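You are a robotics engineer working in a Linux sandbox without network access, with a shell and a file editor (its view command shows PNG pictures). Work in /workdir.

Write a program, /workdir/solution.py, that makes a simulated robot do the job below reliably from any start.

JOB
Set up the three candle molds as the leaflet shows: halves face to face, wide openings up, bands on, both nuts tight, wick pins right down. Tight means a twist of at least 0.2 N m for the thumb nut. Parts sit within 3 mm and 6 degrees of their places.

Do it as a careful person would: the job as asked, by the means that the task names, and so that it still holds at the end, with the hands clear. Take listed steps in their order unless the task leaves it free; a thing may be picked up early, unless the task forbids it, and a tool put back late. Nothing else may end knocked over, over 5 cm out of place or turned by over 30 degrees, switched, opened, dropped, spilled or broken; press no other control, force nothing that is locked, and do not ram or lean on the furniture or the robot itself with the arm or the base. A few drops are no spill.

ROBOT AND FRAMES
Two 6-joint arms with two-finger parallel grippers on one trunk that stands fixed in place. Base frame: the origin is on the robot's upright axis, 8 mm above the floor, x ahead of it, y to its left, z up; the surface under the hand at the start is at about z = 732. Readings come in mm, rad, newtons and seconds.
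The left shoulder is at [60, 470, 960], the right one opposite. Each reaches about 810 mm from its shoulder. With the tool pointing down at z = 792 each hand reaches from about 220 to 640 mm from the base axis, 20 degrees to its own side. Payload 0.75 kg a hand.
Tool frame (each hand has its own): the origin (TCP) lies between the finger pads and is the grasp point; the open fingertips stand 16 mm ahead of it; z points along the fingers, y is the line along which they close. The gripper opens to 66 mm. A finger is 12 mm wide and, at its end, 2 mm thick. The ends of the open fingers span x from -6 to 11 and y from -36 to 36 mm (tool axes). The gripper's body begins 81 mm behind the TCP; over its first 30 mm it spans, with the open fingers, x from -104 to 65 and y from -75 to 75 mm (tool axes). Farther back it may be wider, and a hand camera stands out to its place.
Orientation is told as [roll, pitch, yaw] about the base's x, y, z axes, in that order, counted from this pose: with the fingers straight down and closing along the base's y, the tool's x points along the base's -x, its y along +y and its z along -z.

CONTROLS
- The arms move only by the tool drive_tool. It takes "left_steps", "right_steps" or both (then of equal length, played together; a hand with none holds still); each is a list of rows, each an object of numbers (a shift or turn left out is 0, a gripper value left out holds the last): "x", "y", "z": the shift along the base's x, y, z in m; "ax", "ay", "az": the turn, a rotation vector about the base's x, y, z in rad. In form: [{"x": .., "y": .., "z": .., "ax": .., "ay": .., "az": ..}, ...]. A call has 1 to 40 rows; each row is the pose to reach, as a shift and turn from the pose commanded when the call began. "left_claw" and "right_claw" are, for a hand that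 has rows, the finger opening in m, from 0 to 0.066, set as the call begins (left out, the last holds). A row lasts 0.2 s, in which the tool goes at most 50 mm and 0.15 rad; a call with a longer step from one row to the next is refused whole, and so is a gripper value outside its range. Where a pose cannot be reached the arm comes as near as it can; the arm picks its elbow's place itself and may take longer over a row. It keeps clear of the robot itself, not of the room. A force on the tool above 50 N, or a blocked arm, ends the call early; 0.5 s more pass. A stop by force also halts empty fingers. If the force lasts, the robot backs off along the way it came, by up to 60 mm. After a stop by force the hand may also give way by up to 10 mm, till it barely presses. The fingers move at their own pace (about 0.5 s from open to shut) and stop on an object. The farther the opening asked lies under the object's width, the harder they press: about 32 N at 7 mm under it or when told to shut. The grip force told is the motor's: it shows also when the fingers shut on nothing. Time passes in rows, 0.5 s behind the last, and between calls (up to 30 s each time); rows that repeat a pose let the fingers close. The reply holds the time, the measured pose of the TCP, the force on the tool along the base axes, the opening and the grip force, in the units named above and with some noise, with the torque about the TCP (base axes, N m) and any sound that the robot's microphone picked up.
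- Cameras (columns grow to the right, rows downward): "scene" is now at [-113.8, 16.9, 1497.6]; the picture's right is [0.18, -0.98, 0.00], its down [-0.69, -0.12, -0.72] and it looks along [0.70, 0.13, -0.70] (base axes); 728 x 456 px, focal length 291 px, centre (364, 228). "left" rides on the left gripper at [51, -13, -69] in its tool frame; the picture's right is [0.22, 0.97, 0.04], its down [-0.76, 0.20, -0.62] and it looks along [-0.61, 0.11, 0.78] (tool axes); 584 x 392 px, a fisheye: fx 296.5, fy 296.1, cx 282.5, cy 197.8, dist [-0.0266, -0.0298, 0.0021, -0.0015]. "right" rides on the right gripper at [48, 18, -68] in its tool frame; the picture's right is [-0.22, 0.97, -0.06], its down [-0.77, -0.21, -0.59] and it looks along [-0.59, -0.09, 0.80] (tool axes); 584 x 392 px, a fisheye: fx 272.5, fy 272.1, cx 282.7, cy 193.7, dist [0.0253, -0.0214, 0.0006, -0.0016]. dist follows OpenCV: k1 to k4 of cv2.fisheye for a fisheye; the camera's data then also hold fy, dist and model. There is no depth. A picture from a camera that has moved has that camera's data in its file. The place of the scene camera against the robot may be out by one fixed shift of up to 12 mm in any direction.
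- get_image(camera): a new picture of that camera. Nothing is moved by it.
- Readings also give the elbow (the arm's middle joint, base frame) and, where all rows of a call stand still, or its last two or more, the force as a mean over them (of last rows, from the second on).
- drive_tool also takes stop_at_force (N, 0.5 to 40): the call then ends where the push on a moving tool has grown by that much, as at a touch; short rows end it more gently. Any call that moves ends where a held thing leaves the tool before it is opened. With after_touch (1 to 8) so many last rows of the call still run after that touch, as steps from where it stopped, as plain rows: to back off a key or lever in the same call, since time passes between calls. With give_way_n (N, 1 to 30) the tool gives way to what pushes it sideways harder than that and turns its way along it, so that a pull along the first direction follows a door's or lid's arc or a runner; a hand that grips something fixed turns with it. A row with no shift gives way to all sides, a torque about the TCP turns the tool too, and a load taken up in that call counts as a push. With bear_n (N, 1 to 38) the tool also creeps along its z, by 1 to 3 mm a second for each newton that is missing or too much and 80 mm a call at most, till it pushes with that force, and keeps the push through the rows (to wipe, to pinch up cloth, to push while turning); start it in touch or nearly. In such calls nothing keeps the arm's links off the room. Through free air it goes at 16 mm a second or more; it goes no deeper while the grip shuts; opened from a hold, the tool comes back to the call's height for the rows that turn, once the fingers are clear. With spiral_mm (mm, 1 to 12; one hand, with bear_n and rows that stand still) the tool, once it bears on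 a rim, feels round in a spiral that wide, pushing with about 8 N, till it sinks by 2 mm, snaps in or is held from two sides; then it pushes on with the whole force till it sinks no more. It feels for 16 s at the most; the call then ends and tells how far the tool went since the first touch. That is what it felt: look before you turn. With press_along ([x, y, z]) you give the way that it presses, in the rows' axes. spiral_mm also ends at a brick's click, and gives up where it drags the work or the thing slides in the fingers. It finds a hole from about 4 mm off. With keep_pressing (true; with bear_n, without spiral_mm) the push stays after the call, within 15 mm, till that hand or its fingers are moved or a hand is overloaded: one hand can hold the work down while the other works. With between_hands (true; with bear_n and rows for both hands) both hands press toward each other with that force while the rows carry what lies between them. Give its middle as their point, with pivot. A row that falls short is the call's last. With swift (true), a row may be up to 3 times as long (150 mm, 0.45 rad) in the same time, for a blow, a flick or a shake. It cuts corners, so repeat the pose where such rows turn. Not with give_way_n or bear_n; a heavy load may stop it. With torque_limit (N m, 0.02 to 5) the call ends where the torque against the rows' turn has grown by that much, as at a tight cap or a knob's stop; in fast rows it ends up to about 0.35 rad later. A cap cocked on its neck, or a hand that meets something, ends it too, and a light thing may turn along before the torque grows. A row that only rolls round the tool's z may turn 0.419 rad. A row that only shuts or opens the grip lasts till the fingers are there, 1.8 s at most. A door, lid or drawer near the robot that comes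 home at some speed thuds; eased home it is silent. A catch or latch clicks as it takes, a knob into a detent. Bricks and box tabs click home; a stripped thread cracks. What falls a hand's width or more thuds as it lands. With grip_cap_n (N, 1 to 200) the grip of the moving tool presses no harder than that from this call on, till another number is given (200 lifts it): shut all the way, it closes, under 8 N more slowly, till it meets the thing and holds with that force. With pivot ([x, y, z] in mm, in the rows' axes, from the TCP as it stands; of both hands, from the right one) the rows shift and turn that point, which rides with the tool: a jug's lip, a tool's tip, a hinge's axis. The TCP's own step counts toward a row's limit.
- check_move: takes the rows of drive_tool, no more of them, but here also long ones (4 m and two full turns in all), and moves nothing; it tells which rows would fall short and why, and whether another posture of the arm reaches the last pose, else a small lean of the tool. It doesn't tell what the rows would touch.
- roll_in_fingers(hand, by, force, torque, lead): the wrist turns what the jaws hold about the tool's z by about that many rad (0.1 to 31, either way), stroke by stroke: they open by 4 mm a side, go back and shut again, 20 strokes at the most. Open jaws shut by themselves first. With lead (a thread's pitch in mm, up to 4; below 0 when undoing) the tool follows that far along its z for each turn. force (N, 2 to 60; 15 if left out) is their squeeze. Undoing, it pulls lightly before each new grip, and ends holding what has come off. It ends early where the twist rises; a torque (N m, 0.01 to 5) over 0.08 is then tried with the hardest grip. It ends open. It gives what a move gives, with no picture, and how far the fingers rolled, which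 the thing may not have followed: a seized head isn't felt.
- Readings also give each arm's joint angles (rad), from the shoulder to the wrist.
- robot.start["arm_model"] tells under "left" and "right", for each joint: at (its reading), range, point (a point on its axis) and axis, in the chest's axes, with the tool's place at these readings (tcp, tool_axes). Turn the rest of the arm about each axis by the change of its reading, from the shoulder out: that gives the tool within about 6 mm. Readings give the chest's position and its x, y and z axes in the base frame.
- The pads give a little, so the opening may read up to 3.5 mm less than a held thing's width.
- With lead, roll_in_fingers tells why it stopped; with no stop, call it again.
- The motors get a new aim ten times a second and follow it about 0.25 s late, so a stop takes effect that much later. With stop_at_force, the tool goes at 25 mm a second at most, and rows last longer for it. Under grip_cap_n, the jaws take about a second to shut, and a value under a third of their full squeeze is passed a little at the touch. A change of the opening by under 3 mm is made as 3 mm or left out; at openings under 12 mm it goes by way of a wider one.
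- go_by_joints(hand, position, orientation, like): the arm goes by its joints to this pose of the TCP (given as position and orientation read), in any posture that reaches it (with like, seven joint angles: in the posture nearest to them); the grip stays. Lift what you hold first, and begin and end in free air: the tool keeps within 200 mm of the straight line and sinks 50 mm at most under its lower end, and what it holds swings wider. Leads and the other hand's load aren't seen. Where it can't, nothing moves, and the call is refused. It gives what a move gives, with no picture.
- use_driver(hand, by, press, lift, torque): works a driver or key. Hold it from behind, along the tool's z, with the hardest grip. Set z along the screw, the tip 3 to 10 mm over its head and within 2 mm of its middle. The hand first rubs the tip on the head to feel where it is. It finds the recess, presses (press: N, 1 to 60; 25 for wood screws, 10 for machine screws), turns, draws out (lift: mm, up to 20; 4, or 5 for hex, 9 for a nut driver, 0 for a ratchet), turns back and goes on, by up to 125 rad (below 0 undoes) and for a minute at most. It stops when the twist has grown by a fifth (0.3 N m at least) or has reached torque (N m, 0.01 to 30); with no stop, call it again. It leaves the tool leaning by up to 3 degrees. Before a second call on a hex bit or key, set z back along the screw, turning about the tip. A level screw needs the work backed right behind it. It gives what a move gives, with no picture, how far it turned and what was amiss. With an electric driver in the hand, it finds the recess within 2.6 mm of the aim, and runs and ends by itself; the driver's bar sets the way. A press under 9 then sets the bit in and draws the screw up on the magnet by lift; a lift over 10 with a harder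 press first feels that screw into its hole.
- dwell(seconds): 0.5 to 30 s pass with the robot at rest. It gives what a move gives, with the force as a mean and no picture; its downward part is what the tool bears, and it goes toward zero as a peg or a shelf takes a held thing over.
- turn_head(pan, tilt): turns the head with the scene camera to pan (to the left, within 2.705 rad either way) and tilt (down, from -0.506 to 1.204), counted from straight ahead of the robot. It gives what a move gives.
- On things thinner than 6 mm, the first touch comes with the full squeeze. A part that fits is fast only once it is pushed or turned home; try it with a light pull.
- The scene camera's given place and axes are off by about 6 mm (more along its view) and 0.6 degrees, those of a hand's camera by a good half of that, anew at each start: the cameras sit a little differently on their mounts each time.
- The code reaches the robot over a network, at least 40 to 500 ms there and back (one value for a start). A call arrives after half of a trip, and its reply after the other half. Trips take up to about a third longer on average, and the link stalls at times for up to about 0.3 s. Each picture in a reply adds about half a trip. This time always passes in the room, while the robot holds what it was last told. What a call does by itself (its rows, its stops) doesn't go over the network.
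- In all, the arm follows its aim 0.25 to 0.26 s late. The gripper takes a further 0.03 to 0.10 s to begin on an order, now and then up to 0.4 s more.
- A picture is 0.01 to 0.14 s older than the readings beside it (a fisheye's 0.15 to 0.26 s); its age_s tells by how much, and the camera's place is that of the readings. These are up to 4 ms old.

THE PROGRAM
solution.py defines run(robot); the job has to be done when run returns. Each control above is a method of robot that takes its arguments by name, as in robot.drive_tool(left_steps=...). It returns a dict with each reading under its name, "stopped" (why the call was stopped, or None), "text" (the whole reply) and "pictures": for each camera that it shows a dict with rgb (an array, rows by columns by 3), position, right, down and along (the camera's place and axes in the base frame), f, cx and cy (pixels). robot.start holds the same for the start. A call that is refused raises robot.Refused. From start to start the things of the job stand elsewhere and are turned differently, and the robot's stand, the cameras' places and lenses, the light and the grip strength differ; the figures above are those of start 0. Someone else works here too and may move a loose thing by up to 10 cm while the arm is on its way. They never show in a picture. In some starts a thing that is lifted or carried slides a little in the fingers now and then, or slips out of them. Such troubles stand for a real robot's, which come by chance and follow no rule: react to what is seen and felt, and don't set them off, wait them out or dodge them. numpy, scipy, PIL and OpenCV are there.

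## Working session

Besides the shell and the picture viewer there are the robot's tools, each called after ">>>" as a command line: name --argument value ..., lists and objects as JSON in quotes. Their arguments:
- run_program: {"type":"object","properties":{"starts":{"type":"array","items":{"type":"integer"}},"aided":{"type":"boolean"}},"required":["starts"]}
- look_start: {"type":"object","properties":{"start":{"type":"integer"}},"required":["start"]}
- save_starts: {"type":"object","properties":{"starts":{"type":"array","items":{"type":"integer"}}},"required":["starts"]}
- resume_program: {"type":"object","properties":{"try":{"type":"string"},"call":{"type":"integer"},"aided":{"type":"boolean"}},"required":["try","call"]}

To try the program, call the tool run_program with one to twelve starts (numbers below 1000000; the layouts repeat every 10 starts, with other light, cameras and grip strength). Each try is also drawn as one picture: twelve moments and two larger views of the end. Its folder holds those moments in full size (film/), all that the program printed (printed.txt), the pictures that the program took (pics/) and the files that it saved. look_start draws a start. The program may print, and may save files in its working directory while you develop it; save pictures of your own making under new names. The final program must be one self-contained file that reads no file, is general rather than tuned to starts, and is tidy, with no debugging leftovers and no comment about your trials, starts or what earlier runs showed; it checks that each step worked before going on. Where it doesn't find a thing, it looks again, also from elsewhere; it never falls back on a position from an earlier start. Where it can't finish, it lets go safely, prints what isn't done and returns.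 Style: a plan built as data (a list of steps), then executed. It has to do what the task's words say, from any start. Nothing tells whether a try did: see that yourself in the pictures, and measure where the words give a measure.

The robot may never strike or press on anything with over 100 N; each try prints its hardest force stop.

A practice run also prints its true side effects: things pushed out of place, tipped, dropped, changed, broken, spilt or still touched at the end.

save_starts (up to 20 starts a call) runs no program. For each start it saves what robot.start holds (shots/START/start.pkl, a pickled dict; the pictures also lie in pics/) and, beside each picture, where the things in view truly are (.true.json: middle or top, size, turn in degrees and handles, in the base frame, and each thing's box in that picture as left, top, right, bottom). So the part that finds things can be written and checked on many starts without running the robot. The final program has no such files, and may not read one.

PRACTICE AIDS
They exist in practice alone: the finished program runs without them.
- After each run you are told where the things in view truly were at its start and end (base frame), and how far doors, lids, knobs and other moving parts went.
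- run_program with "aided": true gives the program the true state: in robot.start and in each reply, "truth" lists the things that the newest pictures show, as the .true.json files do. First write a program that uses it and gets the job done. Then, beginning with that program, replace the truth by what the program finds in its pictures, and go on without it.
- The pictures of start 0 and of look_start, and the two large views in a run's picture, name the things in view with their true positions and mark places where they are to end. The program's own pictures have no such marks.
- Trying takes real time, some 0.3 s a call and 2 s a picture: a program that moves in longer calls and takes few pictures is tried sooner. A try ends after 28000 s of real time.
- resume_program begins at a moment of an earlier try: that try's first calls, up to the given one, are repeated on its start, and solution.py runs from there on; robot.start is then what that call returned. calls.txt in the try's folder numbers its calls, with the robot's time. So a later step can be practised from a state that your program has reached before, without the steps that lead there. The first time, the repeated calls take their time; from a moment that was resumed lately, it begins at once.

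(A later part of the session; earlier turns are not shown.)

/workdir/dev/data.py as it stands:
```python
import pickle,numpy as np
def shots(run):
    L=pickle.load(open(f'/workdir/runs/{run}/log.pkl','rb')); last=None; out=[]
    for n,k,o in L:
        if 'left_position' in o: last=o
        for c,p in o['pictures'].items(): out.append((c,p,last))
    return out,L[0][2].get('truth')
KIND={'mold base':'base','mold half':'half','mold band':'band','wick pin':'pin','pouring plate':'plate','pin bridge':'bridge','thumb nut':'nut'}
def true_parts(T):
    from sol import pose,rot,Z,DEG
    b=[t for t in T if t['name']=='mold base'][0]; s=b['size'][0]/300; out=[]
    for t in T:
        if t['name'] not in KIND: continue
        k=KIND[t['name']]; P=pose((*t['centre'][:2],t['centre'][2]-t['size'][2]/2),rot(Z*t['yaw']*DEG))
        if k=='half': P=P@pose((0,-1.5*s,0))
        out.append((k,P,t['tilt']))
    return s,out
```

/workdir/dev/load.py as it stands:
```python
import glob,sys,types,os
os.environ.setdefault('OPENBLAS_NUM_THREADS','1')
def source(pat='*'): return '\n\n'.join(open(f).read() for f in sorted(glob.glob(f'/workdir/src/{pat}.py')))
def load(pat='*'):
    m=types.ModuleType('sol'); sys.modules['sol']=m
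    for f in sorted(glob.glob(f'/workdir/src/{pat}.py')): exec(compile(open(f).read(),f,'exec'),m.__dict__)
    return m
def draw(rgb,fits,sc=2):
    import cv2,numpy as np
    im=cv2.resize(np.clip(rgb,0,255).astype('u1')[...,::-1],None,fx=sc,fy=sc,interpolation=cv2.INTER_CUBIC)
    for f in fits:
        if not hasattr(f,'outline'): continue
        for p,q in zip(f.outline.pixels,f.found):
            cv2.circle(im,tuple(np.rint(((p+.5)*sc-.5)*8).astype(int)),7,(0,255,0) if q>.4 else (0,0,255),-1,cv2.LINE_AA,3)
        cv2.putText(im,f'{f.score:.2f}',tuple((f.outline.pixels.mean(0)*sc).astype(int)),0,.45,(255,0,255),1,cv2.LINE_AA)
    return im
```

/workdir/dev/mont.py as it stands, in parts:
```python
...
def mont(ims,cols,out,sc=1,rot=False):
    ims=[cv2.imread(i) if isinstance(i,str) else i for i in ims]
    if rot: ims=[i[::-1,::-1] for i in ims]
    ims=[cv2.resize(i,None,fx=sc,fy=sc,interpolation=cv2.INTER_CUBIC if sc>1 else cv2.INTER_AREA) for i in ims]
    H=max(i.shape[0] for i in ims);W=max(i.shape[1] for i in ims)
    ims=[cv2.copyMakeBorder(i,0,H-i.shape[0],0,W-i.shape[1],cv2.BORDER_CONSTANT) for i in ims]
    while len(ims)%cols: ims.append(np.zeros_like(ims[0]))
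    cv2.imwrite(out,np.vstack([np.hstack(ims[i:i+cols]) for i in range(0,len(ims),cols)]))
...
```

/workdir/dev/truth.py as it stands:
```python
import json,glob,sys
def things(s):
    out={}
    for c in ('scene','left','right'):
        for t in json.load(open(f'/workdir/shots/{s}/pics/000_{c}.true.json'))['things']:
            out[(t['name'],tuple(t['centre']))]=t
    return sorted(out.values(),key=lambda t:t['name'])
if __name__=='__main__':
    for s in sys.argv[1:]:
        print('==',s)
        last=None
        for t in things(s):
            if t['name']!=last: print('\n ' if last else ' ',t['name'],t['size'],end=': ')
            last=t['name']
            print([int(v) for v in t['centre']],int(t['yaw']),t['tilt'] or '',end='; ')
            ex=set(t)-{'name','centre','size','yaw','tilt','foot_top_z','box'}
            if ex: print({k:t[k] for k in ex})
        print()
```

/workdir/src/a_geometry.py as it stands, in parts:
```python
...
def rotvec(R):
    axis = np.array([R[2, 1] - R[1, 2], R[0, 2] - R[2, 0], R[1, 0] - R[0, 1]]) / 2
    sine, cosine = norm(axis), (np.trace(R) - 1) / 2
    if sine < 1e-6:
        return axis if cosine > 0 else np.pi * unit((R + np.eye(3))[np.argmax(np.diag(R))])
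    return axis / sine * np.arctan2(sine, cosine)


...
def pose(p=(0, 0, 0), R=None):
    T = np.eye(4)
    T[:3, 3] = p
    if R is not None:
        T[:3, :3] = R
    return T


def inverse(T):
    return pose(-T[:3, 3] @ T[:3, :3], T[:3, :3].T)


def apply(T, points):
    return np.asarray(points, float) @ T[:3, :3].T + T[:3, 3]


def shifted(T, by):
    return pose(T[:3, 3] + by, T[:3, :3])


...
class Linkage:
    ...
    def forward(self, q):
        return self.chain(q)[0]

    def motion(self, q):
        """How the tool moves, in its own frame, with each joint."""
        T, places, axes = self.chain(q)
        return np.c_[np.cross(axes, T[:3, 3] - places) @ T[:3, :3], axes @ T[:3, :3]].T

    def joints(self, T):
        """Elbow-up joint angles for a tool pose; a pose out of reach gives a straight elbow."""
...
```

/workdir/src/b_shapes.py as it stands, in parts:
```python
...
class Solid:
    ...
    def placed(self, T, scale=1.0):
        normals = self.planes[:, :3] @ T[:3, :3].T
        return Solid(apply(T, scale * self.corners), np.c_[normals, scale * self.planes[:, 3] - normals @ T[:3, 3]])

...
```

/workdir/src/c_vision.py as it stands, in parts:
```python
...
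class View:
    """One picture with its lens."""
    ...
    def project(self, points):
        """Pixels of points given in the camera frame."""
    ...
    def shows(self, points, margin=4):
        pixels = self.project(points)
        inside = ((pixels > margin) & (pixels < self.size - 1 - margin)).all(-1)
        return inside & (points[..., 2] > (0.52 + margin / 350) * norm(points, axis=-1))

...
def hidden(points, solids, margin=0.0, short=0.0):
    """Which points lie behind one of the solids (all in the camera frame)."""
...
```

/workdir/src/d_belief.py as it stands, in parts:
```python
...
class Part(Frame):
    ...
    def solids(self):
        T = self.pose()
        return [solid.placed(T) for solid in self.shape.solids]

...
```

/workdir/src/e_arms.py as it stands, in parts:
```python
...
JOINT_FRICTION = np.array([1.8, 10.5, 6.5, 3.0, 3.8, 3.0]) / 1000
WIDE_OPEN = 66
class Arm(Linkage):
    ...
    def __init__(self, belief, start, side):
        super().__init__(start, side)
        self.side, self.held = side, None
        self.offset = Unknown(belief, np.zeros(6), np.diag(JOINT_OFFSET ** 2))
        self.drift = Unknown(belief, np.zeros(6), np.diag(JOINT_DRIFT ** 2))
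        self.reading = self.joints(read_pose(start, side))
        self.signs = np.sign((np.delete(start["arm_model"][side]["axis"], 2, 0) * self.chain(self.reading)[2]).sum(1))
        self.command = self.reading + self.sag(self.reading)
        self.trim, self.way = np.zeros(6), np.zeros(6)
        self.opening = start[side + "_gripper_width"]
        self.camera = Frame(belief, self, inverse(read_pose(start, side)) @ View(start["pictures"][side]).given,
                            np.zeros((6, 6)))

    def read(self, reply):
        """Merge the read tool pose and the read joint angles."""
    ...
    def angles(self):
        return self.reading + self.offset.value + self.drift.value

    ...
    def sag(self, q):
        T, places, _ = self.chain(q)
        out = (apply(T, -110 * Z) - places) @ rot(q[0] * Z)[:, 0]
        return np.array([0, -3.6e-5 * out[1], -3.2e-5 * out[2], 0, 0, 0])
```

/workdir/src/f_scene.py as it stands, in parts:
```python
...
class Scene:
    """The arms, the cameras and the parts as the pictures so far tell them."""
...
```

View /workdir/v/s6.png

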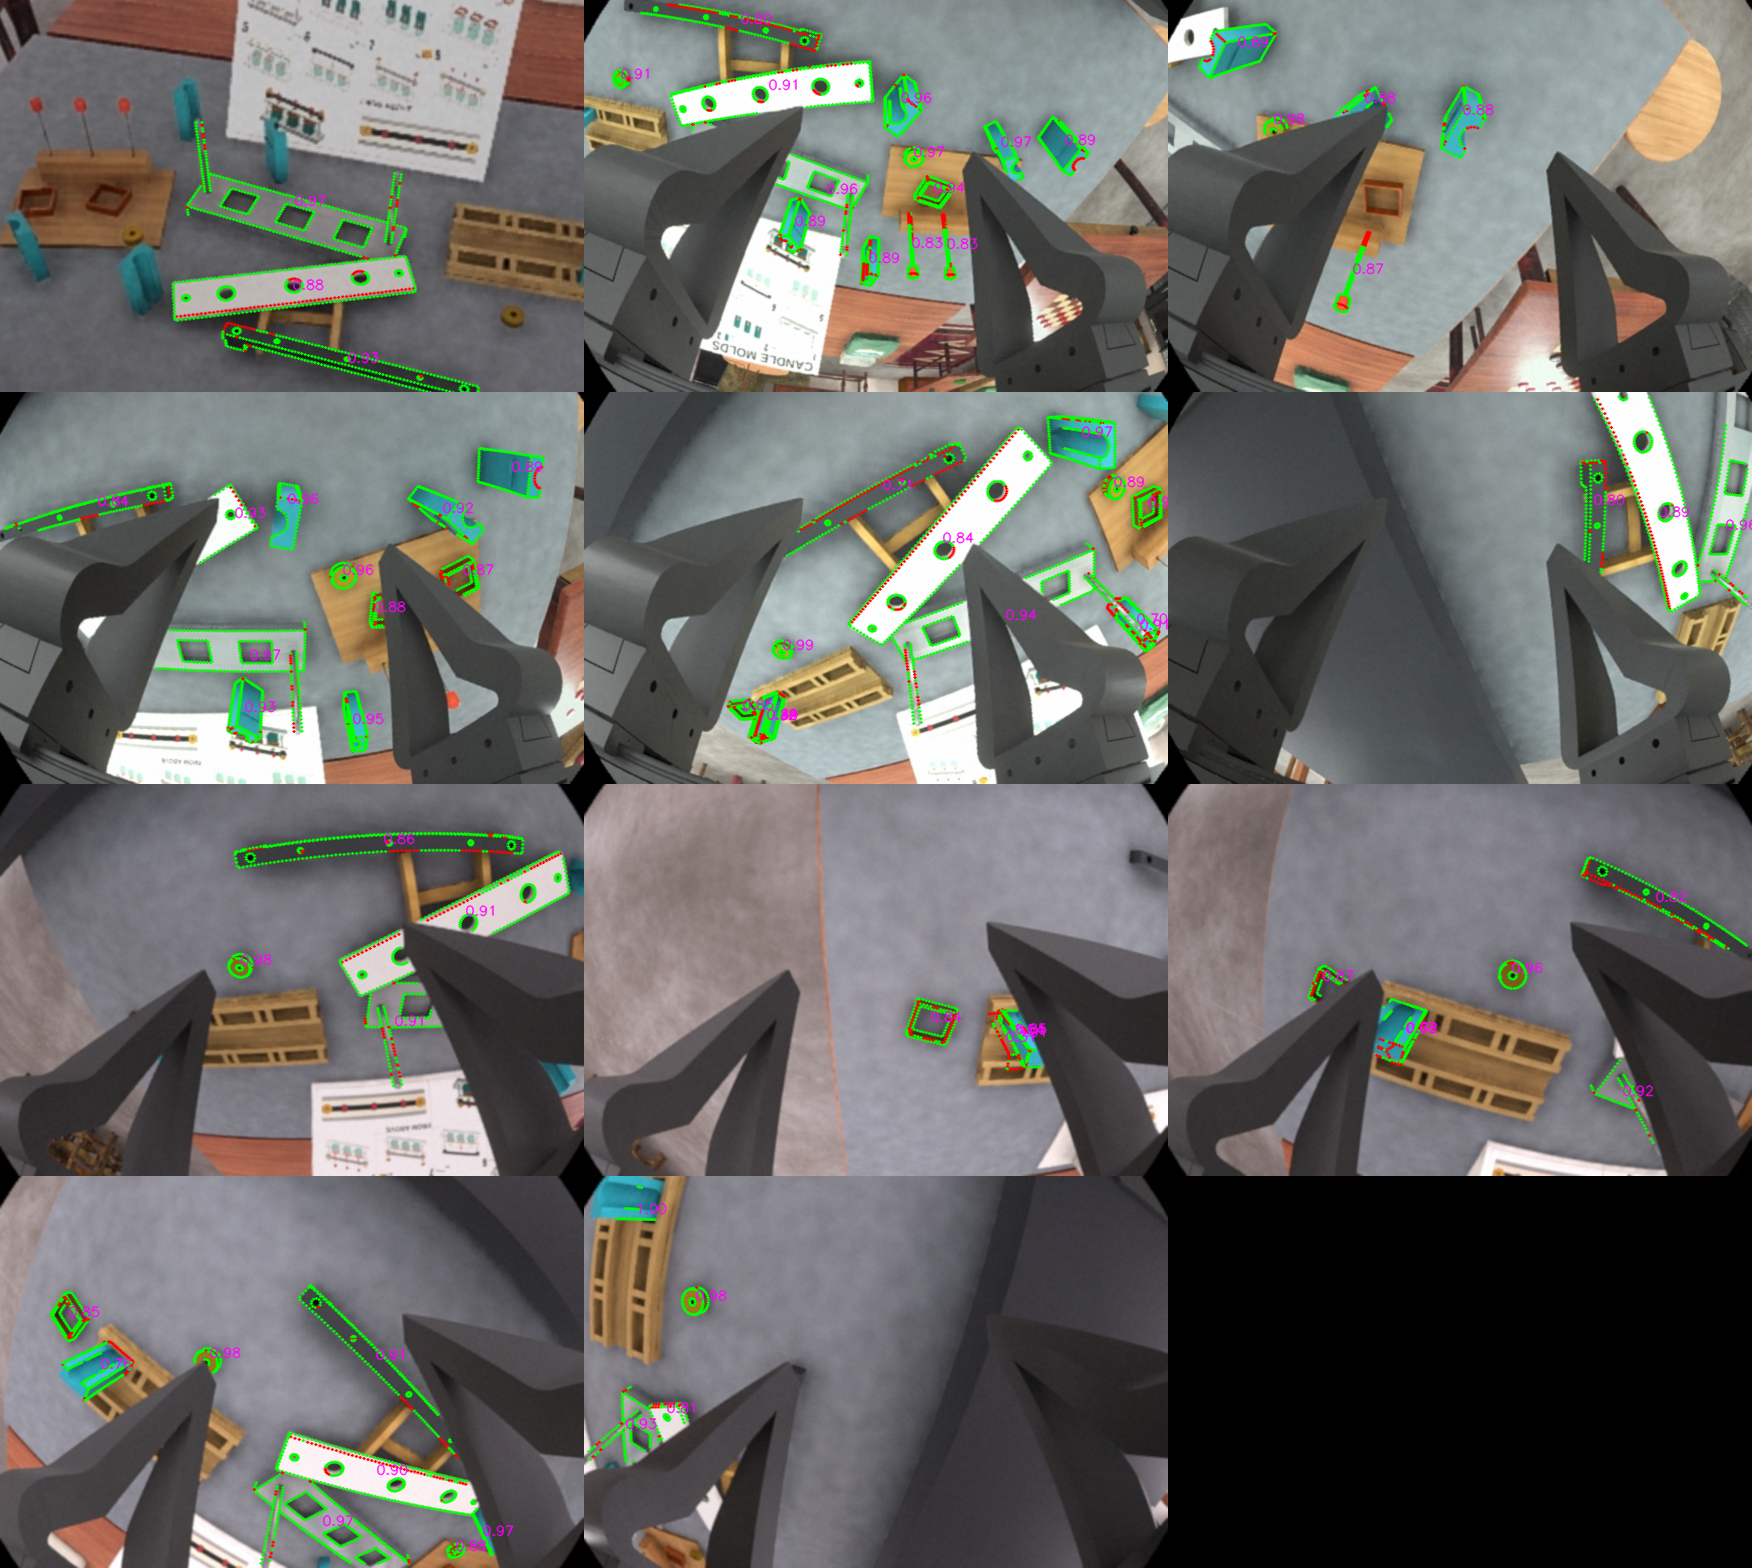

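```bash
cd /workdir && python3 dev/t_survey.py 2 4 5 > /tmp/o1 2>&1 & cd /workdir; python3 dev/t_survey.py 7 8 9 > /tmp/o2 2>&1; wait; cat /tmp/o1 /tmp/o2 | sed 's/np.float64//g'
```

```text
2 scene [('plate', (0.89)), ('bridge', (0.9)), ('base', (0.96))] 15.1
   t 21.6 s 1.02 1.02 tab 738.2 738.5 [-7.5  5.9 -4.6 34.7 14.4 15.2] [  4.1  -1.9   5.2  11.4 -17.4  -5.7]
   ?nut3[ 285. -242.  745.] band1:9.4/88 band3:3.6/-0 band3:4.2/0 base3:3.1/0 bridge3:2.4/0 half2:3.8/-0 half3:2.2/-0 half3:2.3/0 half3:2.9/-0 half3:2.9/0 half3:4.0/-1 nut3:2.8 pin2:4.2 pin3:3.2 pin3:4.2 plate3:3.0/1 MISSING []
4 scene [('plate', (0.89)), ('bridge', (0.97)), ('base', (0.97))] 15.2
   t 21.7 s 0.992 0.997 tab 737.2 736.5 [  4.   -1.5   0.1 -29.6 -13.5   5.5] [ -6.9  -1.5   0.3   5.5  15.4 -40.8]
   ?half1[314. 352. 784.] ?half1[326. 424. 789.] ?half1[328. 432. 787.] ?nut3[ 534. -219.  744.] band3:3.2/-0 band3:3.5/-0 band3:3.7/-1 base3:3.2/-0 bridge3:2.1/0 half1:7.0/-1 half1:7.8/-2 half3:3.0/0 half3:4.3/-0 half3:4.5/-1 half3:5.1/-0 half3:5.9/0 nut3:3.0 pin3:3.0 pin3:3.4 pin3:4.4 plate3:3.6/0 MISSING []
5 scene [('plate', (0.88)), ('bridge', (0.99)), ('base', (0.97))] 18.2
   t 25.4 s 0.932 0.937 tab 735.3 735.5 [-12.    4.   -4.1  -2.3   5.3 -39.5] [ -5.1   7.    0.8 -18.1  52.3  11.1]
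   ?nut1[ 538. -250.  746.] ?nut3[ 288. -155.  742.] band3:10.5/0 band3:11.9/-1 band3:9.7/-0 base3:7.3/-0 bridge3:6.3/-1 half0:11.8/-79 half1:9.2/173 half2:3.5/-1 half2:5.5/-2 half2:8.3/180 half3:5.0/-0 half3:5.2/-1 half3:9.0/-1 nut3:9.0 pin3:10.4 pin3:10.6 pin3:11.1 plate3:7.2/-1 MISSING [('half', array([565., 445.]))]
7 scene [('plate', (0.86)), ('bridge', (0.82)), ('base', (0.97))] 19.8
   t 27.3 s 1.072 1.073 tab 747.9 747.5 [  8.9  -0.3  -2.8 -34.8 -15.7 -16. ] [ 19.3   4.7   5.1 -61.6 -16.3 -30.2]
   ?nut3[336. -62. 755.] band3:3.7/-1 band3:4.2/0 band3:4.8/-1 base3:4.0/-0 bridge3:3.9/-0 half1:13.0/-146 half1:5.9/1 half2:8.7/-178 half3:3.8/-0 half3:4.0/0 half3:4.1/-1 nut3:3.4 pin2:5.3 pin3:3.6 pin3:4.3 pin3:4.4 plate3:4.0/-0 MISSING []
8 scene [('plate', (0.79)), ('bridge', (0.98)), ('base', (0.98))] 17.0
   t 22.8 s 1.036 1.033 tab 740.3 745.5 [-2.7 14.4 -6.8 34.3 25.4 52.9] [ 26.4  12.    3.2 -46.2 -33.6  97.8]
   ?half1[767. 431. 778.] ?nut3[ 462. -248.  748.] band3:7.4/0 band3:7.4/1 band3:7.7/-0 band3:8.4/1 base3:7.5/1 bridge3:4.5/1 half2:8.1/1 half2:8.2/1 half2:9.5/2 half3:5.5/1 half3:6.1/-1 half3:6.7/-1 nut3:6.8 pin2:8.8 pin3:8.5 pin3:9.0 plate3:6.3/0 MISSING [('half', array([766., 416.]))]
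9 scene [('plate', (0.87)), ('bridge', (0.86)), ('base', (0.98))] 16.1
   t 21.0 s 0.989 0.99 tab 739.4 743.0 [-23.6   7.9   6.3  53.7 -46.   42. ] [-12.    7.1  -2.7  27.6   0.5  23.9]
   ?nut3[ 378. -251.  748.] band3:2.6/-85 band3:3.6/-0 band3:4.1/-1 base3:4.7/-1 bridge3:4.3/-0 half0:13.3/78 half2:7.4/1 half3:5.0/-0 half3:6.0/-1 half3:6.1/-1 half3:6.3/-1 half3:7.2/176 nut3:2.6 pin2:5.3 pin3:4.1 pin3:4.4 plate3:4.4/-1 MISSING [('band', array([ 533., -414.]))]
```

```bash
cd /workdir && python3 dev/truth.py 4 3 9 | cut -c1-330; ls runs/009_start15/pics runs/004_start0/pics runs/007_start0/pics | tr '\n' ' ' | sed 's/[0-9a-z_]*\.json//g'
```

```text
== 4
  mold band [49.0, 46.0, 14.0]: [556, -18, 751] -133 ; [532, -82, 751] 164 ; [612, -276, 743] 31 ; 
  mold base [299.0, 72.0, 147.0]: [533, 200, 810] -84 ; 
  mold half [42.0, 22.0, 90.0]: [330, 487, 781] -77 ; [635, 493, 781] -51 ; [432, 429, 789] -100 ; [308, 334, 781] -77 ; [663, 616, 781] -116 ; [591, 268, 781] 100 ; 
  pin bridge [299.0, 16.0, 26.0]: [296, 60, 749] -71 ; 
  pouring plate [299.0, 52.0, 8.0]: [417, 182, 761] -105 ; 
  thumb nut [28.0, 28.0, 14.0]: [409, -32, 743] -7 ; 
  wick pin [15.0, 15.0, 137.0]: [607, -23, 813] -86 2; [611, -83, 813] -86 2; [615, -142, 813] -86 2; 
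== 3
  mold band [50.0, 47.0, 14.0]: [517, -232, 755] 42 ; [515, -309, 755] -159 ; [487, -425, 753] -168 11; 
  mold base [305.0, 73.0, 150.0]: [568, 20, 815] -86 ; 
  mold half [43.0, 22.0, 91.0]: [741, 288, 786] 16 ; [677, 63, 786] 120 ; [460, 380, 786] 176 ; [712, 343, 786] -170 ; [575, 493, 786] 16 ; [430, 272, 786] -22 ; 
  pin bridge [305.0, 16.0, 26.0]: [327, 113, 753] 80 ; 
  pouring plate [305.0, 53.0, 8.0]: [490, -15, 765] -82 ; 
  thumb nut [28.0, 28.0, 14.0]: [481, -257, 755] 123 ; 
  wick pin [15.0, 15.0, 140.0]: [590, -243, 818] -83 2; [598, -304, 818] -83 2; [606, -364, 818] -83 2; 
== 9
  mold band [49.0, 45.0, 14.0]: [476, -219, 758] -62 ; [534, -296, 758] -167 ; [533, -414, 756] 126 12; 
  mold base [297.0, 71.0, 146.0]: [578, 53, 816] -91 ; 
  mold half [42.0, 22.0, 89.0]: [791, 422, 788] -16 ; [365, 325, 788] 56 ; [438, 277, 788] -133 ; [776, 251, 788] -57 ; [669, 67, 788] 64 ; [325, 171, 788] -139 ; 
  pin bridge [297.0, 16.0, 26.0]: [392, 42, 763] 98 ; 
  pouring plate [297.0, 51.0, 8.0]: [482, 22, 768] -86 ; 
  thumb nut [28.0, 28.0, 14.0]: [311, -101, 750] 0 ; 
  wick pin [15.0, 15.0, 137.0]: [585, -227, 819] -81 2; [594, -286, 819] -81 2; [603, -345, 819] -81 2; 
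runs/004_start0/pics:  000_left.png  000_right.png  000_scene.png  003_left.png  006_left.png  008_left.png  012_left.png  015_left.png  018_left.png  030_left.png  033_left.png  runs/007_start0/pics:  000_left.png  000_right.png  000_scene.png  128_left.png  132_right.png  134_scene.png  136_scene.png  138_scene.png  139_left.png  141_scene.png  143_scene.png  145_scene.png  147_scene.png  149_scene.png  151_scene.png  runs/009_start15/pics:  000_left.png  000_right.png  000_scene.png  005_left.png  008_left.png  012_left.png  014_left.png  019_right.png  023_right.png  027_right.png  030_right.png 
```

View /workdir/runs/007_start0/film.png

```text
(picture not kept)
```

```bash
cd /workdir && python3 - <<'E'
import sys; sys.path.insert(0,'dev')
from truth import things
import numpy as np
from scipy.optimize import linprog
obs=[]
for s in range(20):
    for t in things(s):
        for i in range(3): obs.append((s,t['name'],i,t['size'][i]))
obs=sorted(set(obs)); keys=sorted({o[1:3] for o in obs}); A=[];b=[]
for s,n,i,v in obs:
    r=np.zeros(20+len(keys)); r[s]=1; r[20+keys.index((n,i))]=1
    A+=[r,-r]; b+=[np.log(v+.5),-np.log(v-.5)]
e=np.zeros((1,20+len(keys))); e[0,20+keys.index(('mold base',0))]=1
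for k in keys:
    c=np.zeros(20+len(keys)); c[20+keys.index(k)]=1
    r=[linprog(g*c,A,b,e,[np.log(300)],bounds=(None,None)) for g in(1,-1)]
    print(k,[round(float(np.exp(g*x.fun)),2) if x.success else None for g,x in zip((1,-1),r)],end='; ')
print([[t['size'][0] for t in things(s) if t['name']=='mold base'] for s in range(20)])
E
cat > dev/t_hand.py <<'E'
import sys,time; sys.path.insert(0,'dev')
from load import *; m=load('[a-f]*'); from sol import *
from data import *; from mont import mont
ims=[]
def wire(im,v,solids,sc):
    for s in solids:
        P=((v.project(s.corners)+.5)*sc).astype(np.int32); cv2.polylines(im,[cv2.convexHull(P)],True,(0,255,255),1)
L=pickle.load(open('runs/008_start0/log.pkl','rb')); S,T=shots('008_start0'); sc=Scene(L[0][2])
sc.arms[0].offset.value=np.array([-5.9,3.1,-3.1,17.9,-30.8,-14.9])/1e3; sc.arms[1].offset.value=np.array([-8.3,2.7,-6.7,18.2,49.2,38.8])/1e3
sc.arms[0].camera.value[:3,3]+=[.7,-2.4,-4.2]; sc.arms[1].camera.value[:3,3]+=[-3.8,1,-1.2]
C=[]
for run in('008_start0','005_start0','007_start0','004_start0','003_start0'):
  for c,p,r in shots(run)[0]:
    if c=='scene': continue
    for b in sc.arms: b.read(r)
    a,o=sc.arms if c=='left' else sc.arms[::-1]
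    q=apply(inverse(a.camera.pose())@o.pose(),[[0,0,-90.]]); v=View(p)
    if v.shows(q,25)[0] and not hidden(q,[s.placed(inverse(a.camera.pose())) for s in a.solids()[:4]])[0]: C.append((norm(q),v,[s.placed(inverse(a.camera.pose())) for s in o.solids()]))
for d,v,so in sorted(C,key=lambda x:x[0])[:4]:
    im=draw(v.rgb*1.6,[],1.6); wire(im,v,so,1.6); ims.append(im)
mont(ims,2,'v/a.png')
E
python3 dev/t_hand.py
```

```text
('mold band', 0) [49.43, 49.73]; ('mold band', 1) [45.66, 46.04]; ('mold band', 2) [13.61, 14.05]; ('mold base', 0) [300.0, 300.0]; ('mold base', 1) [71.94, 72.14]; ('mold base', 2) [147.61, 148.23]; ('mold half', 0) [41.85, 42.16]; ('mold half', 1) [21.86, 22.08]; ('mold half', 2) [89.8, 90.15]; ('pin bridge', 0) [299.18, 300.83]; ('pin bridge', 1) [15.94, 16.17]; ('pin bridge', 2) [25.94, 26.11]; ('pouring plate', 0) [299.18, 300.83]; ('pouring plate', 1) [51.69, 52.11]; ('pouring plate', 2) [7.91, 8.02]; ('thumb nut', 0) [27.9, 28.08]; ('thumb nut', 1) [27.9, 28.08]; ('thumb nut', 2) [13.61, 14.05]; ('wick pin', 0) [14.98, 15.13]; ('wick pin', 1) [14.98, 15.13]; ('wick pin', 2) [137.68, 138.19]; [[288.0], [301.0], [306.0], [305.0], [299.0], [281.0], [302.0], [322.0], [310.0], [297.0], [288.0], [301.0], [306.0], [305.0], [299.0], [281.0], [302.0], [322.0], [310.0], [297.0]]Traceback (most recent call last):
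  File "/workdir/dev/t_hand.py", line 21, in <module>
    mont(ims,2,'v/a.png')
    ~~~~^^^^^^^^^^^^^^^^^
  File "/workdir/dev/mont.py", line 6, in mont
    H=max(i.shape[0] for i in ims);W=max(i.shape[1] for i in ims)
ValueError: max() iterable argument is empty
```

View /workdir/v/a.png

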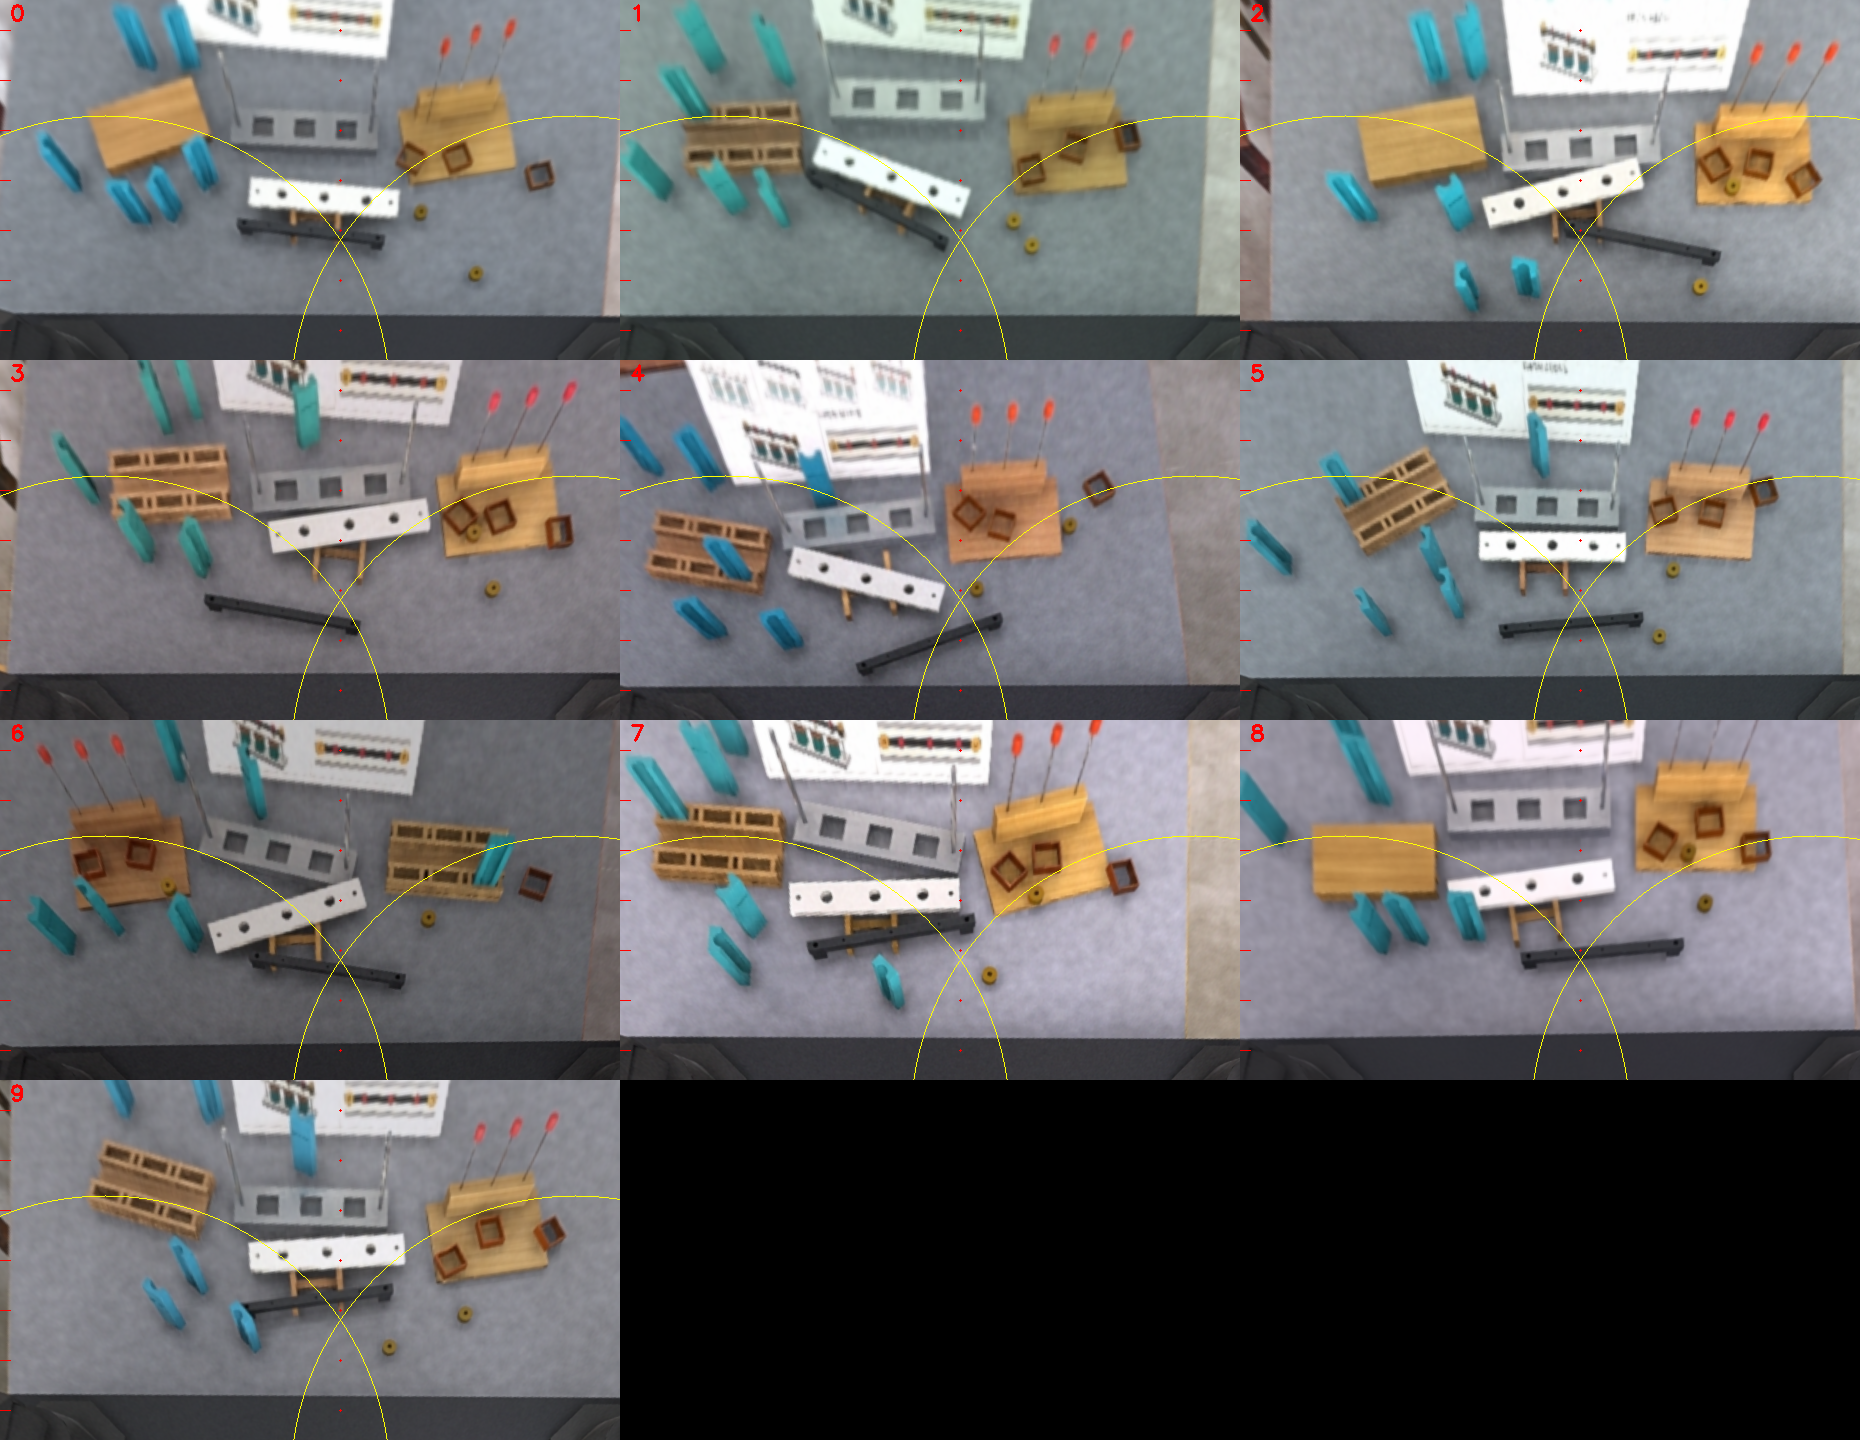

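```bash
cd /workdir && sed -i 's/24\.7/24.8/g; s/22\.7/22.9/g; s/21\.7/21.8/g; s/19\.7\([,)]\)/19.9\1/g' src/b_shapes.py && grep -n "19.9\|19.73" src/b_shapes.py && python3 - <<'E'
p='/workdir/src/e_arms.py'; s=open(p).read()
s=s.replace("self.command = self.reading + self.sag(self.reading)","self.command = self.reading + 0.7 * self.sag(self.reading)")
s=s.replace("self.trim, self.way = np.zeros(6), np.zeros(6)","self.trim, self.way, self.friction = np.zeros(6), np.zeros(6), JOINT_FRICTION.copy()")
s+='''
    def commands(self, path):
        """The commands that take the arm through these true joint angles."""
        last, commands = self.angles(), []
        for q in path:
            moving = np.abs(q - last) > 0.0006
            self.way = np.where(moving, np.sign(q - last), self.way)
            last = np.where(moving, q, last)
            commands.append(q - self.offset.value - self.drift.value
                            + self.sag(q) + self.friction * self.way + self.trim)
        return commands

    def note_lag(self, wanted, gain=0.6):
        """Learn from where the arm came to rest in free air."""
        lag = np.clip(wanted - self.angles(), -0.02, 0.02)
        self.trim = np.clip(self.trim + gain * lag, -0.06, 0.06)
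        self.friction = np.clip(self.friction + 0.1 * gain * lag * self.way, 0.4 * JOINT_FRICTION, 2 * JOINT_FRICTION)

    def rows(self, commands):
        """The commands as rows of drive_tool."""
        origin, rows = self.forward(self.command), []
        for T in map(self.forward, commands):
            step = np.r_[(T[:3, 3] - origin[:3, 3]) / 1000, rotvec(T[:3, :3] @ origin[:3, :3].T)]
            rows.append(dict(zip(("x", "y", "z", "ax", "ay", "az"), step.tolist())))
        self.command = commands[-1]
        return rows

    def stride(self, q0, q1, mm, rad):
        """How many rows of at most that length lie between two postures."""
        steps = np.array([self.motion(q) @ (q1 - q0) for q in np.linspace(q0, q1, 3)])
        return int(max(norm(steps[:, :3], axis=1).max() / mm, norm(steps[:, 3:], axis=1).max() / rad)) + 1

    def swing(self, q0, q1):
        """A path that is straight in the joints."""
        return list(np.linspace(q0, q1, self.stride(q0, q1, 42, 0.13) + 1)[1:])

    def line(self, T0, T1, mm=20):
        """A path that is straight in the room."""
        step = log(inverse(T0) @ T1)
        count = int(max(norm(step[:3]) / mm, norm(step[3:]) / 0.1)) + 1
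        return [self.joints(T0 @ exp(step * (i + 1) / count)) for i in range(count)]
'''
open(p,'w').write(s)
E
cat > src/g_rig.py <<'E'
# --------------------------------------------------------------------------
# Driving the robot and taking pictures
# --------------------------------------------------------------------------

class Trouble(Exception):
    """Something didn't work; the step may be tried again."""


class Rig(Scene):
    def __init__(self, robot):
        super().__init__(robot.start)
        self.robot, self.head = robot, None

    def other(self, arm):
        return self.arms[arm is self.arms[0]]

    def call(self, control, **arguments):
        reply = getattr(self.robot, control)(**arguments)
        for arm in self.arms:
            arm.read(reply)
        return reply

    def play(self, commands, openings=None, **options):
        """Send each arm its commands, a row each, and set the openings given."""
        count = max(map(len, commands.values()))
        table = {arm: [arm.command] + list(qs) + [qs[-1]] * (count - len(qs)) for arm, qs in commands.items()}
        rows = {arm: [] for arm in table}
        for i in range(count):
            pieces = max(arm.stride(qs[i], qs[i + 1], 49, 0.147) for arm, qs in table.items())
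            for arm, qs in table.items():
                rows[arm] += list(np.linspace(qs[i], qs[i + 1], pieces + 1)[1:])
        for arm, opening in (openings or {}).items():
            options[arm.side + "_claw"] = float(np.clip(opening, 0, WIDE_OPEN)) / 1000
        for first in range(0, max(map(len, rows.values())), 40):
            steps = {arm.side + "_steps": arm.rows(qs[first:first + 40]) for arm, qs in rows.items()}
            reply = self.call("drive_tool", **steps, **options)
            if reply["stopped"]:
                for arm in rows:
                    arm.command = arm.reading + arm.sag(arm.reading) + arm.trim
                raise Trouble("the move was stopped: " + reply["stopped"])
        return reply

    def move(self, paths, openings=None, gain=0.6):
        """Follow paths of true joint angles and come to rest; with a gain, they end in free air."""
        reply = self.play({arm: arm.commands(path + path[-1:]) for arm, path in paths.items()}, openings)
        for arm, path in paths.items():
            arm.note_lag(path[-1], gain)
        return reply

    def picture(self, camera):
        return View(self.robot.get_image(camera=camera)["pictures"][camera])
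E
cat > dev/harness.py <<'E'
# ---- development harness ----
import pickle as _pk, sys as _sys, types as _ty, time as _tm, traceback as _tb, os as _os, base64 as _b64, zlib as _zl
np.set_printoptions(precision=1, suppress=True, linewidth=250, legacy='1.25')
class _Dev: n=0; clock=0; out=None; log=[]; root='.'; pics=True
def note(*a):
    s=' '.join(f'{x:.2f}' if isinstance(x,(float,np.floating)) else ('['+' '.join(f'{v:.1f}' for v in x.ravel())+']') if isinstance(x,np.ndarray) else str(x) for x in a)
    print(f'{_Dev.n} {_Dev.clock:.0f}s {s}',file=_Dev.out,flush=True)
def overlay(view,fits,tag,solids=()):
    if not _Dev.pics: return
    sc=2; im=cv2.resize(np.clip(view.rgb,0,255).astype('u1')[...,::-1],None,fx=sc,fy=sc,interpolation=cv2.INTER_CUBIC)
    for s in solids:
        if s.centre[2]>20: cv2.polylines(im,[cv2.convexHull(((view.project(s.corners)+.5)*sc).astype(np.int32))],True,(0,255,255),1)
    for f in fits:
        if not hasattr(f,'outline'): continue
        for p,q in zip(f.outline.pixels,f.found):
            cv2.circle(im,tuple(np.rint(((p+.5)*sc-.5)*8).astype(int).tolist()),7,(0,255,0) if q>.4 else (0,0,255),-1,cv2.LINE_AA,3)
        cv2.putText(im,f'{f.score:.2f}',tuple((f.outline.pixels.max(0)*sc).astype(int).tolist()),0,.5,(255,0,255),1,cv2.LINE_AA)
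    cv2.putText(im,f'{_Dev.n} {tag}',(5,20),0,.7,(255,255,255),2)
    cv2.imwrite(f'{_Dev.root}/o{_Dev.n:04d}.jpg',im,[cv2.IMWRITE_JPEG_QUALITY,85])
class _Rec:
    def __init__(s,r): s.r=r; s.start=r.start; s.Refused=r.Refused; s.keep('start',{},r.start)
    def keep(s,name,k,o):
        _Dev.log.append((name,k,{**o,'pictures':{c:{a:b for a,b in p.items() if a!='rgb'} for c,p in o['pictures'].items()}},_Dev.n))
    def __getattr__(s,name):
        def f(**k):
            o=getattr(s.r,name)(**k); _Dev.n+=1; _Dev.clock=o.get('clock',_Dev.clock); s.keep(name,k,o)
            odd=[l for l in o['text'].split('\n') if l and not l.startswith(('clock','left_','right_','left joints','right joints','chest','head pan'))]
            if odd and name!='get_image': note('TEXT',' | '.join(odd)[:400])
            return o
        return f
def _register():
    m=_ty.ModuleType('sol'); m.__dict__.update({k:v for k,v in globals().items() if k!='__name__'})
    for v in list(globals().values()):
        if isinstance(v,type) and v.__module__==Scene.__module__ and v is not Scene: v.__module__='sol'
    Scene.__module__='sol'; _sys.modules['sol']=m
def checkpoint(job,tag):
    r=job.robot; job.robot=None
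    try: open(f'{_Dev.root}/c{_Dev.n:04d}.ck','wb').write(_zl.compress(_pk.dumps(job)))
    finally: job.robot=r
    note('=====',tag,'cpu',round(_tm.process_time()))
def run(robot):
    _register(); _Dev.out=open('trace.txt','w'); rec=_Rec(robot)
    try:
        job=None
        if _STATE: job=_pk.loads(_zl.decompress(_b64.b64decode(_STATE))); job.robot=rec; _Dev.n=_CALL
        _main(rec,job)
    except Exception:
        note(_tb.format_exc()); print(_tb.format_exc()[-600:])
    finally: _pk.dump(_Dev.log,open('log.pkl','wb'))
E
cat > dev/build.py <<'E'
"""build.py [main=dev/x.py] [ck=runs/../cNNNN.ck] | final"""
import sys,base64,re; sys.path.insert(0,'/workdir/dev')
from load import source
a=dict(x.split('=') if '=' in x else (x,1) for x in sys.argv[1:]); s=source()
if 'final' in a: s=''.join(l for l in s.splitlines(True) if not l.rstrip().endswith('# DEV'))
else:
    s+='\n\n'+open('/workdir/dev/harness.py').read()+'\n'+open(a.get('main','/workdir/dev/main.py')).read()
    s+=f"\n_UNTIL={int(a.get('until',999))}\n"
    s+=f"_STATE={base64.b64encode(open(a['ck'],'rb').read())!r}\n_CALL={int(a['ck'][-7:-3])}\n" if 'ck' in a else '_STATE=None\n'
compile(s,'solution.py','exec'); open('/workdir/solution.py','w').write(s); print(len(s.splitlines()),'lines',len(s),'bytes')
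E
cat > dev/x_settle.py <<'E'
def _main(robot,job):
    g=Rig(robot); L,R=g.arms; rng=np.random.default_rng(0); rec=[]
    def tool(p,lean,yaw,roll=0): return pose(p,rot(yaw*DEG*Z)@rot(-lean*DEG*Y)@TOOL_DOWN@rot(roll*DEG*Z))
    def go(P,**k): g.move({a:a.swing(a.angles(),a.joints(T)) for a,T in P.items()},**k)
    for roll,op in((0,66),(90,30),(150,30),(-90,66)):
        go({L:tool((400,170,1000),0,-40,roll),R:tool((380,-60,1120),120,80)},openings={L:op}); g.picture('right')
    def err(a,T):
        A=a.pose(); return np.r_[apply(A,inverse(T)[:3,:3]@(-90*Z))-(T[:3,3]-90*Z),A[:3,3]-T[:3,3],rotvec(A[:3,:3]@T[:3,:3].T)*1e3]
    for P0 in ({L:tool((290,60,980),20,0),R:tool((330,-330,980),0,0)},):
        for scheme in 'ABCD'*4:
            P={a:shifted(T,rng.normal(size=3)*5) for a,T in P0.items()}
            go({a:shifted(T,40*Z+rng.normal(size=3)*15) for a,T in P.items()}); g.move({a:a.line(a.pose(),T) for a,T in P.items()})
            E=[[err(a,P[a]) for a in g.arms]]
            for i in range(5):
                if scheme=='A':
                    g.move({a:[a.joints(T)] for a,T in P.items()})
                elif scheme=='B':
                    W={a:np.sign(a.joints(shifted(T,-Z))-a.joints(T)+1e-9) for a,T in P.items()}
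                    g.move({a:[a.joints(T)-W[a]*.005,a.joints(T)-W[a]*.005,a.joints(T)-W[a]*.002,a.joints(T)] for a,T in P.items()})
                elif scheme=='C':
                    g.move({a:[a.joints(T)+k*.001 for k in(4,4,-4,-4,3,3,-2,-2,0)] for a,T in P.items()})
                else:
                    C={}
                    for a,T in P.items():
                        c=a.commands([a.joints(T)])[0]-a.friction*a.way; a.way=np.zeros(6)
                        C[a]=[c+(a.friction+.004)*(1-k/12)*np.cos(np.pi*k/2) for k in range(13)]
                    g.play(C)
                    for a,T in P.items(): a.note_lag(a.joints(T))
                E.append([err(a,P[a]) for a in g.arms])
            for d in(3,6):
                g.move({a:a.line(shifted(T,-(d-3)*Z),shifted(T,-d*Z),1.1) for a,T in P.items()},gain=0); E.append([err(a,shifted(P[a],-d*Z)) for a in g.arms])
            rec.append((scheme,np.array(E))); note(scheme,*[x*1e3 for a in g.arms for x in(a.trim,a.friction)])
    _pk.dump(rec,open('rec.pkl','wb'))
E
python3 dev/build.py main=dev/x_settle.py
```

```text
125:    shape.frame((-21.8, -19.9), (21.8, 19.9), 14, 1, -1)
126:    shape.frame((-21.8, -19.9), (21.8, 19.9), 0, -1, -1)
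128:        shape.solids += [block((-24.8, side * 19.9, 0), (24.8, side * 22.9, 14)),
192:                        (8.1, 2.11, 15.25), (16.21, 19.73, -25)])
1152 lines 53049 bytes
```

>>> run_program --starts '[0,8]' --aided true

```text
start 0: the program ran to its end; ended at 314 s after 152 calls; force stops 0; side effects: none; picture: runs/010_start0/film.png
truly, at the start (base frame, mm): mold base middle [582.0, 75.0, 803.0], turned -92.0 degrees; mold half middle [728.0, 307.0, 775.0], turned -81.0 degrees; mold half middle [488.0, 536.0, 775.0], turned 11.0 degrees; mold half middle [490.0, 269.0, 775.0], turned -49.0 degrees; mold half middle [728.0, 394.0, 775.0], turned -105.0 degrees; mold half middle [416.0, 403.0, 775.0], turned -94.0 degrees; mold half middle [429.0, 338.0, 775.0], turned -24.0 degrees; mold band middle [528.0, -135.0, 747.0], turned 62.0 degrees; wick pin middle [608.0, -167.0, 806.0], turned -91.0 degrees; mold band middle [529.0, -225.0, 747.0], turned -69.0 degrees; wick pin middle [631.0, -218.0, 806.0], turned -80.0 degrees; mold band middle [500.0, -392.0, 739.0], turned 105.0 degrees; wick pin middle [640.0, -274.0, 806.0], turned -100.0 degrees; pouring plate middle [440.0, 36.0, 757.0], turned 85.0 degrees; pin bridge middle [372.0, 61.0, 752.0], turned 84.0 degrees; thumb nut middle [424.0, -155.0, 739.0], turned 19.0 degrees
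truly, at the end (base frame, mm): mold base middle [582.0, 75.0, 803.0], turned -92.0 degrees; mold half middle [728.0, 307.0, 775.0], turned -81.0 degrees; mold half middle [488.0, 536.0, 775.0], turned 11.0 degrees; mold half middle [490.0, 269.0, 775.0], turned -49.0 degrees; mold half middle [728.0, 394.0, 775.0], turned -105.0 degrees; mold half middle [416.0, 403.0, 775.0], turned -94.0 degrees; mold half middle [429.0, 338.0, 775.0], turned -24.0 degrees; mold band middle [528.0, -135.0, 747.0], turned 62.0 degrees; wick pin middle [608.0, -167.0, 806.0], turned -91.0 degrees; mold band middle [529.0, -225.0, 747.0], turned -69.0 degrees; wick pin middle [631.0, -218.0, 806.0], turned -80.0 degrees; mold band middle [500.0, -392.0, 739.0], turned 105.0 degrees; wick pin middle [640.0, -274.0, 806.0], turned -100.0 degrees; pouring plate middle [440.0, 36.0, 757.0], turned 85.0 degrees; pin bridge middle [372.0, 61.0, 752.0], turned 84.0 degrees; thumb nut middle [424.0, -155.0, 739.0], turned 19.0 degrees

start 8: the program ran to its end; ended at 283 s after 152 calls; force stops 0; side effects: none; picture: runs/010_start8/film.png
truly, at the start (base frame, mm): mold base middle [635.0, 86.0, 822.0], turned 90.0 degrees; mold half middle [613.0, 574.0, 792.0], turned 164.0 degrees; mold half middle [768.0, 416.0, 792.0], turned -89.0 degrees; mold half middle [414.0, 198.0, 792.0], turned -94.0 degrees; mold half middle [681.0, 377.0, 792.0], turned -103.0 degrees; mold half middle [411.0, 309.0, 792.0], turned -110.0 degrees; mold half middle [401.0, 373.0, 792.0], turned 167.0 degrees; mold band middle [575.0, -164.0, 761.0], turned 147.0 degrees; wick pin middle [672.0, -176.0, 825.0], turned -91.0 degrees; mold band middle [610.0, -258.0, 761.0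], turned 95.0 degrees; wick pin middle [672.0, -238.0, 825.0], turned -91.0 degrees; mold band middle [561.0, -346.0, 761.0], turned 94.0 degrees; wick pin middle [671.0, -300.0, 825.0], turned -91.0 degrees; pouring plate middle [485.0, 82.0, 771.0], turned -83.0 degrees; pin bridge middle [364.0, -50.0, 759.0], turned -86.0 degrees; thumb nut middle [550.0, -216.0, 761.0], turned -112.0 degrees
truly, at the end (base frame, mm): mold base middle [635.0, 86.0, 822.0], turned 90.0 degrees; mold half middle [613.0, 574.0, 792.0], turned 164.0 degrees; mold half middle [768.0, 416.0, 792.0], turned -89.0 degrees; mold half middle [414.0, 198.0, 792.0], turned -94.0 degrees; mold half middle [681.0, 377.0, 792.0], turned -103.0 degrees; mold half middle [411.0, 309.0, 792.0], turned -110.0 degrees; mold half middle [401.0, 373.0, 792.0], turned 167.0 degrees; mold band middle [575.0, -164.0, 761.0], turned 147.0 degrees; wick pin middle [672.0, -176.0, 825.0], turned -91.0 degrees; mold band middle [610.0, -258.0, 761.0], turned 95.0 degrees; wick pin middle [672.0, -238.0, 825.0], turned -91.0 degrees; mold band middle [561.0, -346.0, 761.0], turned 94.0 degrees; wick pin middle [671.0, -300.0, 825.0], turned -91.0 degrees; pouring plate middle [485.0, 82.0, 771.0], turned -83.0 degrees; pin bridge middle [364.0, -50.0, 759.0], turned -86.0 degrees; thumb nut middle [550.0, -216.0, 761.0], turned -112.0 degrees
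```

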